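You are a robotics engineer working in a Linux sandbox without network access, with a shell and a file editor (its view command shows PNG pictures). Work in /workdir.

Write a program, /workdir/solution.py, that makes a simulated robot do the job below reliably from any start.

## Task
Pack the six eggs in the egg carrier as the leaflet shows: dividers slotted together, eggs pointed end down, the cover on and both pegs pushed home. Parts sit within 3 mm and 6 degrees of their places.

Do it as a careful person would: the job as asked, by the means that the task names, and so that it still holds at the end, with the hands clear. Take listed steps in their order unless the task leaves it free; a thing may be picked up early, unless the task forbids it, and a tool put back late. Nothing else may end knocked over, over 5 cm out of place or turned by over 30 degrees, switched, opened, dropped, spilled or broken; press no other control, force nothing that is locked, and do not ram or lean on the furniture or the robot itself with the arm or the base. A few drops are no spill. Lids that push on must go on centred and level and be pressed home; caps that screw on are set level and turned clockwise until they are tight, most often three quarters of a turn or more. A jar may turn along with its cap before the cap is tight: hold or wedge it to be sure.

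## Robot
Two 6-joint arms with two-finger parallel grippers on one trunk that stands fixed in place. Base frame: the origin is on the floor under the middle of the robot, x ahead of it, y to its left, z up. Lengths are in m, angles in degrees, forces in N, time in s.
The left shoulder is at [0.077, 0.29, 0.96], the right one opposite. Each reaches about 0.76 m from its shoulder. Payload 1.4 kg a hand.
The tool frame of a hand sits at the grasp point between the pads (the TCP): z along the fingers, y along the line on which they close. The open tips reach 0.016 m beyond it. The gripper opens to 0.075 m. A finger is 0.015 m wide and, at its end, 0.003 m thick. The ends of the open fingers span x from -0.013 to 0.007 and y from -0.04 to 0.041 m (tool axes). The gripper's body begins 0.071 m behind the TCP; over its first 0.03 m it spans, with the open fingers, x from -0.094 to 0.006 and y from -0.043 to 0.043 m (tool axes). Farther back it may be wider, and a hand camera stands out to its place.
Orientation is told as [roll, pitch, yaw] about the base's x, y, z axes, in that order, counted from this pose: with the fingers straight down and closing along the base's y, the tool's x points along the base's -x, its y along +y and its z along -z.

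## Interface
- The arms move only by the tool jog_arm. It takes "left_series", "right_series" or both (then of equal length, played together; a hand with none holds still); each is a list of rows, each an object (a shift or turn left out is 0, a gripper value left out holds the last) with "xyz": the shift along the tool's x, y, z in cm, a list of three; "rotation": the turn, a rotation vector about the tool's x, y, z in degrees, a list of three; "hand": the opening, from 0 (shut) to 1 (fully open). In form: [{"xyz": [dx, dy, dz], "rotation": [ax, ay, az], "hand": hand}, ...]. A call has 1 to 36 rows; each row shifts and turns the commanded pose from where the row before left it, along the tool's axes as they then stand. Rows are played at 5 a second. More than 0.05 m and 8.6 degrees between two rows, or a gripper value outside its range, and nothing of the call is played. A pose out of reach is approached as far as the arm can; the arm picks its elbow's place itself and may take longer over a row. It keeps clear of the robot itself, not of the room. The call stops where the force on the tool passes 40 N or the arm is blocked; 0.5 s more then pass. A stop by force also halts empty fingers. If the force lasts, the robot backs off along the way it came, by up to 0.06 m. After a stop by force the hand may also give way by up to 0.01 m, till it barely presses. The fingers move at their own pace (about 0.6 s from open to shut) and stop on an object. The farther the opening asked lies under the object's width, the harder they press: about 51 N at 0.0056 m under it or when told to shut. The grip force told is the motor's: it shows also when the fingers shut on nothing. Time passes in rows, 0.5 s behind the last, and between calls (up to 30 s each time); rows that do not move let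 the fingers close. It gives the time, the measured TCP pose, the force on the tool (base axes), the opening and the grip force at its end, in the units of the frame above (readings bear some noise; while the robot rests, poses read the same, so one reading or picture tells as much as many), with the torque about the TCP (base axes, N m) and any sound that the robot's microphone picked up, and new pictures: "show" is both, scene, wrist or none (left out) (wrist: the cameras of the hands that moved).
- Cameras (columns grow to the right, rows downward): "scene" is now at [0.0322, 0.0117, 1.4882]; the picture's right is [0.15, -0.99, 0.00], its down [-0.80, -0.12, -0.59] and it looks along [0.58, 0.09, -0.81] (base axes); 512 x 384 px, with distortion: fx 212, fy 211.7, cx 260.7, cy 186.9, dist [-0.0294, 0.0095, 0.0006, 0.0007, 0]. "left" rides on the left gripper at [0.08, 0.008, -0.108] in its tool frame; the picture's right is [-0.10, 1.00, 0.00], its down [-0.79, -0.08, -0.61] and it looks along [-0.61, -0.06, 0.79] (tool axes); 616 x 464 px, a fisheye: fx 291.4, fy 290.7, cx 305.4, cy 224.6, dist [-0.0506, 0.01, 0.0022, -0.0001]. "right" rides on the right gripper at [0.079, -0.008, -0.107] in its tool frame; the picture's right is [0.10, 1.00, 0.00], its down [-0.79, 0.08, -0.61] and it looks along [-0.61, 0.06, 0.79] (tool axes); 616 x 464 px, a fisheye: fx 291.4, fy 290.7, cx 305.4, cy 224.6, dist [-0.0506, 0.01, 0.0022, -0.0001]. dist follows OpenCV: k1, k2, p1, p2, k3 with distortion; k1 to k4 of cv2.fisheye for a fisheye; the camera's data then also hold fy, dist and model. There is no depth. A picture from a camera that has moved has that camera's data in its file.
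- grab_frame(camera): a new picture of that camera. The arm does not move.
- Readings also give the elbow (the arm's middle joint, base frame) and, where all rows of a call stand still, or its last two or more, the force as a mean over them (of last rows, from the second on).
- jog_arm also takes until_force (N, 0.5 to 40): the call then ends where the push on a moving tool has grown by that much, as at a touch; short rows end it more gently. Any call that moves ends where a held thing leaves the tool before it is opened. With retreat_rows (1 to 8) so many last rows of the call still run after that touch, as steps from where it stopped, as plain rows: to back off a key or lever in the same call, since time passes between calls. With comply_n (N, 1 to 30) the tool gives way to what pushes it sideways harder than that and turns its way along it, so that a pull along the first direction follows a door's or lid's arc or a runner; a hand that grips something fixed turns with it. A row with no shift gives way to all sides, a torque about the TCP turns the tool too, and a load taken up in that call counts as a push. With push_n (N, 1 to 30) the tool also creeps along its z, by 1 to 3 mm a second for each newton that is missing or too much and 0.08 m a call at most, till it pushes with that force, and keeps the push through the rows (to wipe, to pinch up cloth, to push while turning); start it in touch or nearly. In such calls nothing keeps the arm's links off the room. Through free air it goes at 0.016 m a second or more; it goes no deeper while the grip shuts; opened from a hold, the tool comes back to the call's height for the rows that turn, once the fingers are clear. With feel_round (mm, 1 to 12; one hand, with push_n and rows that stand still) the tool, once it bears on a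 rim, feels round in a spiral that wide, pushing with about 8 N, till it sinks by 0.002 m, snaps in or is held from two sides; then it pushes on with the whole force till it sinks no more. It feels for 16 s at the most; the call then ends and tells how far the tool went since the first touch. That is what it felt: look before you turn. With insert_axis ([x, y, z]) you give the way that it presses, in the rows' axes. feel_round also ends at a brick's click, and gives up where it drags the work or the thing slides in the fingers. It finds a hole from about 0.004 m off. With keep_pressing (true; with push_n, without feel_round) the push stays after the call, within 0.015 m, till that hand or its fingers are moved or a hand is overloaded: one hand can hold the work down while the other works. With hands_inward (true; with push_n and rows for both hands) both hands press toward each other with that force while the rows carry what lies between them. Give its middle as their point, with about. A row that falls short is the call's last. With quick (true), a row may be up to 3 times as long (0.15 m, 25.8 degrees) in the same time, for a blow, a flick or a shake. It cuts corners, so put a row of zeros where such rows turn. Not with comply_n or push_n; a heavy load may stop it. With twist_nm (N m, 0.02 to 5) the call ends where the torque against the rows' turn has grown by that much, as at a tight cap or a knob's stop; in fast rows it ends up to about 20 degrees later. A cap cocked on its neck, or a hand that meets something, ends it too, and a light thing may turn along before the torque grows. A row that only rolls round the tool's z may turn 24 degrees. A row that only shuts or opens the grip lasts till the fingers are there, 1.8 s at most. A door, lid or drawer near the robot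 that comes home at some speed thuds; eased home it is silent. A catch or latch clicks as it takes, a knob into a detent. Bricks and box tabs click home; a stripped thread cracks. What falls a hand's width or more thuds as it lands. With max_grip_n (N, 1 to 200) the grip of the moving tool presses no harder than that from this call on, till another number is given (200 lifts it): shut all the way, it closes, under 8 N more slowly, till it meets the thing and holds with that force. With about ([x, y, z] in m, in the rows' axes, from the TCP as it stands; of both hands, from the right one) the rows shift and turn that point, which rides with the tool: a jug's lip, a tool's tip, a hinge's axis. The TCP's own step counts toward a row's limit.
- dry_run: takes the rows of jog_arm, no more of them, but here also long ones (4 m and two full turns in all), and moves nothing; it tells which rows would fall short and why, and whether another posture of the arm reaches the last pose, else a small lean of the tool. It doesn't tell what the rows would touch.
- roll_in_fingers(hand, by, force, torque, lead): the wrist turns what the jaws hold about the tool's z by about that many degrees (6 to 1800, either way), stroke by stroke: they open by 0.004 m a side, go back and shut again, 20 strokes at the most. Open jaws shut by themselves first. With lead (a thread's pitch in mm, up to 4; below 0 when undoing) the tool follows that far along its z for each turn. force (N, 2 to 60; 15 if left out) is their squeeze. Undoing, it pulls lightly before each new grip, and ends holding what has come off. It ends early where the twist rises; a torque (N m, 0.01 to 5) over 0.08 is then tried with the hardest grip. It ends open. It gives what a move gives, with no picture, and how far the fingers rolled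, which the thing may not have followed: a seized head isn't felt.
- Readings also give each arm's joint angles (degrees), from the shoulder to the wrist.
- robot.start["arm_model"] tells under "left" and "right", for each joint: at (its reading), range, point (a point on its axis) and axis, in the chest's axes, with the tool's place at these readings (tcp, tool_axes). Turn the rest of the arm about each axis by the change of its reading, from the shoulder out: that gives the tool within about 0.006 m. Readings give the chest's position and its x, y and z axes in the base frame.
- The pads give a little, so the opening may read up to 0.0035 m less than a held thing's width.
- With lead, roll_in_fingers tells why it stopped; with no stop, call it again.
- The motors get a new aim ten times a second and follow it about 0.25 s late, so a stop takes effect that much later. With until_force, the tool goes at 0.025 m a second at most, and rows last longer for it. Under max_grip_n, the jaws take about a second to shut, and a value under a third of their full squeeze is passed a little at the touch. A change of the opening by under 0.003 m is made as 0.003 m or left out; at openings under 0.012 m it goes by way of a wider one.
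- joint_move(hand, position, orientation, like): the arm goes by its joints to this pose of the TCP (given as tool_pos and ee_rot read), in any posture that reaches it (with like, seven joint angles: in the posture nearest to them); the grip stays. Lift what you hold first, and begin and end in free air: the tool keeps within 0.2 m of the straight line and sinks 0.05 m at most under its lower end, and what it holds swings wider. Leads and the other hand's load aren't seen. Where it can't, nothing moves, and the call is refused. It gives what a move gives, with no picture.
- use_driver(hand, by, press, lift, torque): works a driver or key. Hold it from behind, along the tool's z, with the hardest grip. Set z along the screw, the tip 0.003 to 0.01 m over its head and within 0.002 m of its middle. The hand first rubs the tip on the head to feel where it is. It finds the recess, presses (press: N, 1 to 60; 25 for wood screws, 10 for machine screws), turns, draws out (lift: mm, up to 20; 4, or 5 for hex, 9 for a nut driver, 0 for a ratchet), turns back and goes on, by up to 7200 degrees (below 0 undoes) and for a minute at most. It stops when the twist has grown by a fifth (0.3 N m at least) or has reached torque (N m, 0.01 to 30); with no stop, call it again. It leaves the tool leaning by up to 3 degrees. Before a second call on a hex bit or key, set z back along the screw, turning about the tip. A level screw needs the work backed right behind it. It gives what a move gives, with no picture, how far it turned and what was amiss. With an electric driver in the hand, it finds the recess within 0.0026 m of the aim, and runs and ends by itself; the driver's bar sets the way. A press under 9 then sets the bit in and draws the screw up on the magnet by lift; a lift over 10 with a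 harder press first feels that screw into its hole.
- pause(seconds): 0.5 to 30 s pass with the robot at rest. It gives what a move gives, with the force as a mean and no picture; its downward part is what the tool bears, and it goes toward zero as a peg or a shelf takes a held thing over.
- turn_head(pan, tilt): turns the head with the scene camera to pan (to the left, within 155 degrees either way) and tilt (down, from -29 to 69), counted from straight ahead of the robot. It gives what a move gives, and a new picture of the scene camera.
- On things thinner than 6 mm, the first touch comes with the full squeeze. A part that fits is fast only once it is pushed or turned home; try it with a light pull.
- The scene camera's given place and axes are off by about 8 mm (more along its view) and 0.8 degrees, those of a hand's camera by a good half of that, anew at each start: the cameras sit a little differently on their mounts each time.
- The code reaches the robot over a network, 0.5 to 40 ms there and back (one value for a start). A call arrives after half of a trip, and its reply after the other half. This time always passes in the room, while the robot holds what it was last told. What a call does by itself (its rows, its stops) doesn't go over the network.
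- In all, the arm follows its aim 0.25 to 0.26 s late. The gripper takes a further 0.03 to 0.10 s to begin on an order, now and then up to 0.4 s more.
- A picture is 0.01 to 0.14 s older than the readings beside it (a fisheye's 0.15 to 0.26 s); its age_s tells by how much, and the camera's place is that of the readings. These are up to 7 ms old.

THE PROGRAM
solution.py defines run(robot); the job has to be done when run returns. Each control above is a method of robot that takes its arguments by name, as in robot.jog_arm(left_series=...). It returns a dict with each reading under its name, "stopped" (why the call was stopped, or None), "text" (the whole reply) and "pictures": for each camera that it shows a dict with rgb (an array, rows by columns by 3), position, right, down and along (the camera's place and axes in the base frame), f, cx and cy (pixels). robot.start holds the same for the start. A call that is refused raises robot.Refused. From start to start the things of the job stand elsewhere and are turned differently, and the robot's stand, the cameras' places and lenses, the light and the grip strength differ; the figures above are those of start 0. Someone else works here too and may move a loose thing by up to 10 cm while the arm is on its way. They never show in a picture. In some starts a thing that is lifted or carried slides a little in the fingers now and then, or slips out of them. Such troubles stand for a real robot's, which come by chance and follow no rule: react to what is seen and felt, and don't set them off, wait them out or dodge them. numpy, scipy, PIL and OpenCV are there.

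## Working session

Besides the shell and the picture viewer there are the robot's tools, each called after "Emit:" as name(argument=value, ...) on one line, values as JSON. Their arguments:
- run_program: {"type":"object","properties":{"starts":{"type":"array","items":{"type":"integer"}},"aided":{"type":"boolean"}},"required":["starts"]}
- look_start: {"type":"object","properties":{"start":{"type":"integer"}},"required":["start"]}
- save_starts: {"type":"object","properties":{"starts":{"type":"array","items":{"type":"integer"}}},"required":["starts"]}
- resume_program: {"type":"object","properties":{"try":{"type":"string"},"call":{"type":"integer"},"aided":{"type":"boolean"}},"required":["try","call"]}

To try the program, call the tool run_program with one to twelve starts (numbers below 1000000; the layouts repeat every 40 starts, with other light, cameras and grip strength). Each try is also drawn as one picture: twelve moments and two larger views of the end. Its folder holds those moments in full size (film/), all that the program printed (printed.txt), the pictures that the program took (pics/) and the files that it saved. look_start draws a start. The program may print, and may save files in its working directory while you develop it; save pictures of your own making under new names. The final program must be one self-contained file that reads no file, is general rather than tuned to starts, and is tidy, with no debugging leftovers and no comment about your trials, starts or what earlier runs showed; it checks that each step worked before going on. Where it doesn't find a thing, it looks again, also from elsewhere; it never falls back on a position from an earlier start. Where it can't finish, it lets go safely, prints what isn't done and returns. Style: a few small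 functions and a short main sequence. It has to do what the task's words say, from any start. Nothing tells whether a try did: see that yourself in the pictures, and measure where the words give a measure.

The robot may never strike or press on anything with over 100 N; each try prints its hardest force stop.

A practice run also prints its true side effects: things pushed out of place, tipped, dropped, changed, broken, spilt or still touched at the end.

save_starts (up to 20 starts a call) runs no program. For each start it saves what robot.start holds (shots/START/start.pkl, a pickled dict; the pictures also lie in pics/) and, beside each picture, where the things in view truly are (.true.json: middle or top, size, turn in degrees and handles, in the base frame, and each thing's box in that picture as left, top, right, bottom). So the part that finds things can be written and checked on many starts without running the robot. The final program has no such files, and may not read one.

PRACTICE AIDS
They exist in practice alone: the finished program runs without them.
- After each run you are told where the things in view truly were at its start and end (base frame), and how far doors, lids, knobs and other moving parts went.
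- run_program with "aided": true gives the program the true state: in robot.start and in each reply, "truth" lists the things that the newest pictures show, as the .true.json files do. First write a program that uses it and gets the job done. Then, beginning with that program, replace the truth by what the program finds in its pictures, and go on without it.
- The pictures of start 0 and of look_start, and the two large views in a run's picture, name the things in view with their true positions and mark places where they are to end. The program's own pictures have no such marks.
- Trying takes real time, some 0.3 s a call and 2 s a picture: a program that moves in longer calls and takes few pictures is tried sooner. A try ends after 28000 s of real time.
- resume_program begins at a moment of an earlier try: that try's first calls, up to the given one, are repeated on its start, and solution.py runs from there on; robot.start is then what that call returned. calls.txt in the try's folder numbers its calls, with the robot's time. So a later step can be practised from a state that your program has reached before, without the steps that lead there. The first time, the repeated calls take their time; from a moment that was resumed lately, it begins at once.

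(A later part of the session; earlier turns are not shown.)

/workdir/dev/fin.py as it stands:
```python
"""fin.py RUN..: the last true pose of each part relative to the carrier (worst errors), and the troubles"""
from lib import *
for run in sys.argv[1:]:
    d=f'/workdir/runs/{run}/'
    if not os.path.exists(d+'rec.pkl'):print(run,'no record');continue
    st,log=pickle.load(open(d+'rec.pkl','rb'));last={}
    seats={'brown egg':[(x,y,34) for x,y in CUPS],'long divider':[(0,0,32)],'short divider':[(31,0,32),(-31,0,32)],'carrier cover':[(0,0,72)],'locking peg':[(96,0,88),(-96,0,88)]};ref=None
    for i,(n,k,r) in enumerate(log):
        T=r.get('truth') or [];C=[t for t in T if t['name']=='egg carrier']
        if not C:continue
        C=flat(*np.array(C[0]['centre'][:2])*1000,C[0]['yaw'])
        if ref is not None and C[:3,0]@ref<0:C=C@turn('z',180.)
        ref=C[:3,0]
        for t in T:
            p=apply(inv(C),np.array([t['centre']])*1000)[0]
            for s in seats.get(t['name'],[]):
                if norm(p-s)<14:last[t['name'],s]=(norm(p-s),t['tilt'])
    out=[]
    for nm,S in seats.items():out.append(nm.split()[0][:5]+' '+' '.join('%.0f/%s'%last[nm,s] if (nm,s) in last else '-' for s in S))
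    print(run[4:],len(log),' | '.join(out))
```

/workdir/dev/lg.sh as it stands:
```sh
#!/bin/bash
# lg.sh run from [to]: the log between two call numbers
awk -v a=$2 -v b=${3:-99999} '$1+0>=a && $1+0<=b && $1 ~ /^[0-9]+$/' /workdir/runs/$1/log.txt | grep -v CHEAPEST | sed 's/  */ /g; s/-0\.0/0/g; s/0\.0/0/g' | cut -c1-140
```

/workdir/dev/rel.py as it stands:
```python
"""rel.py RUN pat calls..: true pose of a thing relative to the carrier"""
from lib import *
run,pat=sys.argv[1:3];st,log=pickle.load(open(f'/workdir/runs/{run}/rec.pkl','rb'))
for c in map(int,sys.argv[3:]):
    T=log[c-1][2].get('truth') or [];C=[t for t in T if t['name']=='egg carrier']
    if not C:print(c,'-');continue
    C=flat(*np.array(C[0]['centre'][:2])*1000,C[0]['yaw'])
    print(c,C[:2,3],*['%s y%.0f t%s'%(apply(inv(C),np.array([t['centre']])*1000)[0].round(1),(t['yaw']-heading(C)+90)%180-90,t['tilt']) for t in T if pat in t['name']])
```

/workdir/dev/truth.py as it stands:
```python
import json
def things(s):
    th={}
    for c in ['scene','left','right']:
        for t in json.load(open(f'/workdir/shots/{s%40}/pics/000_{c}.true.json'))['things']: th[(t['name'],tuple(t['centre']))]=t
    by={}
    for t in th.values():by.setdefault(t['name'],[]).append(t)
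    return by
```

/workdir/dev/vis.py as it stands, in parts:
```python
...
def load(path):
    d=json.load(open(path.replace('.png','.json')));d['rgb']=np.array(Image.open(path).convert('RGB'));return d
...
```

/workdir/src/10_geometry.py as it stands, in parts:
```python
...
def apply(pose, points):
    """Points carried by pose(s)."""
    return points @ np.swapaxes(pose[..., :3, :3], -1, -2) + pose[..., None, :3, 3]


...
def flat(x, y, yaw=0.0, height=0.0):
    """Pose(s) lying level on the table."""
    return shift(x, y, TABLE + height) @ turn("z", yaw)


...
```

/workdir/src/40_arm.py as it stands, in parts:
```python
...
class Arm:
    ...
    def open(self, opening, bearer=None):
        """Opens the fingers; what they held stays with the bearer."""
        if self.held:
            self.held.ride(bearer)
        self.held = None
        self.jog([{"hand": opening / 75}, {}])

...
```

Emit:
run_program(starts=[20,22,23,24,25,26,27,28,29,30], aided=true)

```text
start 20: the program ran to its end; ended at 1608 s after 1776 calls; force stops 0; side effects: none; picture: runs/045_start20/film.png
truly, at the start (base frame, m): egg carrier middle [0.57, 0.043, 0.791], turned -164.0 degrees; long divider middle [0.56, 0.34, 0.76], turned -90.0 degrees; short divider middle [0.61, 0.34, 0.76], turned -90.0 degrees; short divider middle [0.66, 0.34, 0.76], turned -90.0 degrees; brown egg middle [0.397, -0.175, 0.774], turned -90.0 degrees; brown egg middle [0.472, -0.175, 0.774], turned -90.0 degrees; brown egg middle [0.397, -0.25, 0.774], turned -90.0 degrees; brown egg middle [0.472, -0.25, 0.774], turned -90.0 degrees; brown egg middle [0.397, -0.325, 0.774], turned -90.0 degrees; brown egg middle [0.472, -0.325, 0.774], turned -90.0 degrees; carrier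 cover middle [0.408, 0.288, 0.768], turned -90.0 degrees; locking peg middle [0.702, -0.106, 0.75], turned 158.0 degrees; locking peg middle [0.554, -0.212, 0.75], turned -70.0 degrees
truly, at the end (base frame, m): egg carrier middle [0.342, -0.005, 0.791], turned -91.0 degrees; carrier cover middle [0.341, -0.006, 0.812], turned 89.0 degrees; locking peg middle [0.344, 0.091, 0.828], turned 89.0 degrees; locking peg middle [0.34, -0.101, 0.828], turned -91.0 degrees
1124 the cover / travel : the left arm was stopped: stopped in row 9 (left hand): the held thing left the tool; the commanded pose is now the measured one
cpu 136

start 22: the program ran to its end; ended at 1494 s after 1643 calls; force stops 0; side effects: none; picture: runs/045_start22/film.png
truly, at the start (base frame, m): egg carrier middle [0.358, 0.151, 0.791], turned -139.0 degrees; long divider middle [0.41, 0.44, 0.76], turned -90.0 degrees; short divider middle [0.46, 0.44, 0.76], turned -90.0 degrees; short divider middle [0.51, 0.44, 0.76], turned -90.0 degrees; brown egg middle [0.247, -0.075, 0.774], turned -90.0 degrees; brown egg middle [0.419, -0.053, 0.768], turned 170.0 degrees; brown egg middle [0.247, -0.15, 0.774], turned -90.0 degrees; brown egg middle [0.322, -0.15, 0.774], turned -90.0 degrees; brown egg middle [0.247, -0.225, 0.774], turned -90.0 degrees; brown egg middle [0.322, -0.225, 0.774], turned -90.0 degrees; carrier cover middle [0.293, 0.431, 0.768], turned 80.0 degrees; locking peg middle [0.505, -0.024, 0.75], turned -166.0 degrees; locking peg middle [0.411, -0.219, 0.75], turned 103.0 degrees; leaflet middle [0.708, 0.038, 0.873], turned -84.0 degrees
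truly, at the end (base frame, m): egg carrier middle [0.333, 0.089, 0.791], turned -90.0 degrees; carrier cover middle [0.332, 0.089, 0.812], turned -90.0 degrees; locking peg middle [0.334, 0.185, 0.828], turned 90.0 degrees; locking peg middle [0.333, -0.008, 0.828], turned -94.0 degrees
866 egg 5 of 6 / travel : the left arm was stopped: it can go no farther
867 egg 5 of 6 / travel : the left arm was stopped: it can go no farther
1422 peg 2 of 2 / approach : the peg is not where it was
cpu 124

start 23: the program ran to its end; ended at 1389 s after 1587 calls; force stops 0; side effects: none; picture: runs/045_start23/film.png
truly, at the start (base frame, m): egg carrier middle [0.466, 0.03, 0.791], turned 158.0 degrees; long divider middle [0.51, 0.34, 0.76], turned -90.0 degrees; short divider middle [0.56, 0.34, 0.76], turned -90.0 degrees; short divider middle [0.61, 0.34, 0.76], turned -90.0 degrees; brown egg middle [0.347, -0.175, 0.774], turned -90.0 degrees; brown egg middle [0.422, -0.175, 0.774], turned -90.0 degrees; brown egg middle [0.347, -0.25, 0.774], turned -90.0 degrees; brown egg middle [0.422, -0.25, 0.774], turned -90.0 degrees; brown egg middle [0.487, -0.439, 0.768], turned 16.0 degrees; brown egg middle [0.422, -0.325, 0.774], turned -90.0 degrees; carrier cover middle [0.373, 0.322, 0.768], turned 103.0 degrees; locking peg middle [0.537, -0.142, 0.75], turned 133.0 degrees; locking peg middle [0.511, -0.36, 0.75], turned -35.0 degrees; leaflet middle [0.74, 0.0, 0.873], turned -99.0 degrees
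truly, at the end (base frame, m): egg carrier middle [0.343, -0.001, 0.791], turned 91.0 degrees; carrier cover middle [0.342, -0.001, 0.812], turned 91.0 degrees; locking peg middle [0.341, 0.095, 0.828], turned 91.0 degrees; locking peg middle [0.344, -0.097, 0.828], turned -89.0 degrees
cpu 105

start 24: the program ran to its end; ended at 1675 s after 1902 calls; force stops 0; side effects: none; picture: runs/045_start24/film.png
truly, at the start (base frame, m): egg carrier middle [0.504, 0.083, 0.791], turned 13.0 degrees; long divider middle [0.56, 0.39, 0.76], turned -90.0 degrees; short divider middle [0.61, 0.39, 0.76], turned -90.0 degrees; short divider middle [0.66, 0.39, 0.76], turned -90.0 degrees; brown egg middle [0.397, -0.125, 0.774], turned -90.0 degrees; brown egg middle [0.472, -0.125, 0.774], turned -90.0 degrees; brown egg middle [0.397, -0.2, 0.774], turned -90.0 degrees; brown egg middle [0.472, -0.2, 0.774], turned -90.0 degrees; brown egg middle [0.397, -0.275, 0.774], turned -90.0 degrees; brown egg middle [0.472, -0.275, 0.774], turned -90.0 degrees; carrier cover middle [0.435, 0.419, 0.768], turned -78.0 degrees; locking peg middle [0.585, -0.11, 0.75], turned 39.0 degrees; locking peg middle [0.649, -0.244, 0.75], turned -101.0 degrees
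truly, at the end (base frame, m): egg carrier middle [0.339, 0.037, 0.791], turned 91.0 degrees; carrier cover middle [0.338, 0.035, 0.812], turned 91.0 degrees; locking peg middle [0.34, -0.06, 0.828], turned -89.0 degrees; locking peg middle [0.338, 0.133, 0.828], turned 91.0 degrees
cpu 129

start 25: the program ran to its end; ended at 1292 s after 1418 calls; force stops 0; side effects: none; picture: runs/045_start25/film.png
truly, at the start (base frame, m): egg carrier middle [0.396, 0.04, 0.791], turned 5.0 degrees; long divider middle [0.46, 0.34, 0.76], turned -90.0 degrees; short divider middle [0.51, 0.34, 0.76], turned -90.0 degrees; short divider middle [0.56, 0.34, 0.76], turned -90.0 degrees; brown egg middle [0.297, -0.175, 0.774], turned -90.0 degrees; brown egg middle [0.427, -0.164, 0.768], turned 164.0 degrees; brown egg middle [0.297, -0.25, 0.774], turned -90.0 degrees; brown egg middle [0.372, -0.25, 0.774], turned -90.0 degrees; brown egg middle [0.297, -0.325, 0.774], turned -90.0 degrees; brown egg middle [0.372, -0.325, 0.774], turned -90.0 degrees; carrier cover middle [0.327, 0.312, 0.768], turned -102.0 degrees; locking peg middle [0.488, -0.225, 0.75], turned -7.0 degrees; locking peg middle [0.488, -0.409, 0.75], turned -18.0 degrees
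truly, at the end (base frame, m): egg carrier middle [0.337, 0.0, 0.791], turned -89.0 degrees; carrier cover middle [0.336, -0.001, 0.812], turned 91.0 degrees; locking peg middle [0.338, -0.096, 0.828], turned -89.0 degrees; locking peg middle [0.336, 0.096, 0.828], turned 91.0 degrees
cpu 99

start 26: the program ran to its end; ended at 1973 s after 2264 calls; force stops 0; side effects: none; picture: runs/045_start26/film.png
truly, at the start (base frame, m): egg carrier middle [0.418, 0.182, 0.791], turned -86.0 degrees; long divider middle [0.46, 0.44, 0.76], turned -90.0 degrees; short divider middle [0.51, 0.44, 0.76], turned -90.0 degrees; short divider middle [0.56, 0.44, 0.76], turned -90.0 degrees; brown egg middle [0.297, -0.075, 0.774], turned -90.0 degrees; brown egg middle [0.372, -0.075, 0.774], turned -90.0 degrees; brown egg middle [0.297, -0.15, 0.774], turned -90.0 degrees; brown egg middle [0.372, -0.15, 0.774], turned -90.0 degrees; brown egg middle [0.297, -0.225, 0.774], turned -90.0 degrees; brown egg middle [0.372, -0.225, 0.774], turned -90.0 degrees; carrier cover middle [0.309, 0.505, 0.768], turned -86.0 degrees; locking peg middle [0.525, 0.023, 0.75], turned -143.0 degrees; locking peg middle [0.567, -0.223, 0.75], turned -112.0 degrees
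truly, at the end (base frame, m): egg carrier middle [0.338, 0.091, 0.791], turned -90.0 degrees; carrier cover middle [0.337, 0.092, 0.812], turned 90.0 degrees; locking peg middle [0.336, 0.187, 0.828], turned 90.0 degrees; locking peg middle [0.339, -0.005, 0.828], turned -90.0 degrees
1426 peg 1 of 2 / put : the peg does not go into its place
1681 peg 1 of 2 / put : the peg does not go into its place
1949 peg 1 of 2 / put : the peg does not go into its place
cpu 118

start 27: the program ran to its end; ended at 1611 s after 1907 calls; force stops 0; side effects: none; picture: runs/045_start27/film.png
truly, at the start (base frame, m): egg carrier middle [0.309, 0.025, 0.791], turned -11.0 degrees; long divider middle [0.41, 0.34, 0.76], turned -90.0 degrees; short divider middle [0.46, 0.34, 0.76], turned -90.0 degrees; short divider middle [0.51, 0.34, 0.76], turned -90.0 degrees; brown egg middle [0.247, -0.175, 0.774], turned -90.0 degrees; brown egg middle [0.322, -0.175, 0.774], turned -90.0 degrees; brown egg middle [0.247, -0.25, 0.774], turned -90.0 degrees; brown egg middle [0.322, -0.25, 0.774], turned -90.0 degrees; brown egg middle [0.247, -0.325, 0.774], turned -90.0 degrees; brown egg middle [0.322, -0.325, 0.774], turned -90.0 degrees; carrier cover middle [0.288, 0.3, 0.768], turned 96.0 degrees; locking peg middle [0.437, -0.17, 0.75], turned 92.0 degrees; locking peg middle [0.42, -0.322, 0.75], turned 108.0 degrees; leaflet middle [0.617, -0.025, 0.873], turned -82.0 degrees
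truly, at the end (base frame, m): egg carrier middle [0.333, -0.005, 0.791], turned -89.0 degrees; carrier cover middle [0.333, -0.006, 0.812], turned 91.0 degrees; locking peg middle [0.334, -0.101, 0.828], turned -89.0 degrees; locking peg middle [0.332, 0.091, 0.828], turned 91.0 degrees
1041 egg 6 of 6 / inspect : the egg is not where it was
1080 egg 6 of 6 / inspect : the egg is not where it was
cpu 123

start 28: the program ran to its end; ended at 1533 s after 1760 calls; force stops 0; side effects: none; picture: runs/045_start28/film.png
truly, at the start (base frame, m): egg carrier middle [0.424, 0.081, 0.791], turned -13.0 degrees; long divider middle [0.51, 0.34, 0.76], turned -90.0 degrees; short divider middle [0.56, 0.34, 0.76], turned -90.0 degrees; short divider middle [0.61, 0.34, 0.76], turned -90.0 degrees; brown egg middle [0.347, -0.175, 0.774], turned -90.0 degrees; brown egg middle [0.422, -0.175, 0.774], turned -90.0 degrees; brown egg middle [0.347, -0.25, 0.774], turned -90.0 degrees; brown egg middle [0.422, -0.25, 0.774], turned -90.0 degrees; brown egg middle [0.469, -0.473, 0.768], turned 59.0 degrees; brown egg middle [0.422, -0.325, 0.774], turned -90.0 degrees; carrier cover middle [0.385, 0.371, 0.768], turned -92.0 degrees; locking peg middle [0.459, -0.09, 0.75], turned -81.0 degrees; locking peg middle [0.494, -0.361, 0.75], turned 77.0 degrees
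truly, at the end (base frame, m): egg carrier middle [0.336, -0.001, 0.791], turned -90.0 degrees; carrier cover middle [0.335, -0.002, 0.812], turned 90.0 degrees; locking peg middle [0.337, -0.097, 0.828], turned -90.0 degrees; locking peg middle [0.336, 0.095, 0.828], turned 90.0 degrees
509 egg 1 of 6 / slide : the right arm was stopped: it can go no farther
537 egg 1 of 6 / slide : the right arm was stopped: it can go no farther
558 egg 1 of 6 / slide : the right arm was stopped: it can go no farther
1030 egg 4 of 6 / inspect : the egg is not where it was
cpu 124

start 29: the program ran to its end; ended at 194 s after 80 calls; force stops 0; side effects: none; picture: runs/045_start29/film.png
truly, at the start (base frame, m): egg carrier middle [0.528, 0.159, 0.791], turned -44.0 degrees; long divider middle [0.56, 0.44, 0.76], turned -90.0 degrees; short divider middle [0.61, 0.44, 0.76], turned -90.0 degrees; short divider middle [0.66, 0.44, 0.76], turned -90.0 degrees; brown egg middle [0.397, -0.075, 0.774], turned -90.0 degrees; brown egg middle [0.472, -0.075, 0.774], turned -90.0 degrees; brown egg middle [0.397, -0.15, 0.774], turned -90.0 degrees; brown egg middle [0.472, -0.15, 0.774], turned -90.0 degrees; brown egg middle [0.515, -0.319, 0.768], turned -114.0 degrees; brown egg middle [0.472, -0.225, 0.774], turned -90.0 degrees; carrier cover middle [0.419, 0.474, 0.768], turned -95.0 degrees; locking peg middle [0.549, -0.104, 0.75], turned 115.0 degrees; locking peg middle [0.681, -0.174, 0.75], turned -66.0 degrees
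truly, at the end (base frame, m): egg carrier middle [0.528, 0.159, 0.791], turned -44.0 degrees; long divider middle [0.56, 0.44, 0.76], turned -90.0 degrees; short divider middle [0.61, 0.44, 0.76], turned -90.0 degrees; short divider middle [0.66, 0.44, 0.76], turned -90.0 degrees; brown egg middle [0.397, -0.075, 0.774], turned -90.0 degrees; brown egg middle [0.472, -0.075, 0.774], turned -90.0 degrees; brown egg middle [0.397, -0.15, 0.774], turned -90.0 degrees; brown egg middle [0.472, -0.15, 0.774], turned -90.0 degrees; brown egg middle [0.515, -0.319, 0.768], turned -114.0 degrees; brown egg middle [0.472, -0.225, 0.774], turned -90.0 degrees; carrier cover middle [0.419, 0.474, 0.768], turned -95.0 degrees; locking peg middle [0.549, -0.104, 0.75], turned 115.0 degrees; locking peg middle [0.681, -0.174, 0.75], turned -66.0 degrees
NOT DONE bringing the carrier near the carrier cannot be brought within reach
cpu 77

start 30: the program ran to its end; ended at 1607 s after 1793 calls; force stops 0; side effects: none; picture: runs/045_start30/film.png
truly, at the start (base frame, m): egg carrier middle [0.481, 0.049, 0.791], turned 34.0 degrees; long divider middle [0.51, 0.39, 0.76], turned -90.0 degrees; short divider middle [0.56, 0.39, 0.76], turned -90.0 degrees; short divider middle [0.61, 0.39, 0.76], turned -90.0 degrees; brown egg middle [0.347, -0.125, 0.774], turned -90.0 degrees; brown egg middle [0.422, -0.125, 0.774], turned -90.0 degrees; brown egg middle [0.347, -0.2, 0.774], turned -90.0 degrees; brown egg middle [0.422, -0.2, 0.774], turned -90.0 degrees; brown egg middle [0.479, -0.424, 0.768], turned 118.0 degrees; brown egg middle [0.583, -0.365, 0.768], turned 35.0 degrees; carrier cover middle [0.368, 0.329, 0.768], turned -94.0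 degrees; locking peg middle [0.625, -0.117, 0.75], turned 131.0 degrees; locking peg middle [0.509, -0.302, 0.75], turned 98.0 degrees
truly, at the end (base frame, m): egg carrier middle [0.339, 0.034, 0.791], turned 89.0 degrees; carrier cover middle [0.339, 0.033, 0.812], turned 90.0 degrees; locking peg middle [0.34, 0.13, 0.828], turned 89.0 degrees; locking peg middle [0.339, -0.062, 0.828], turned -91.0 degrees
cpu 114
```

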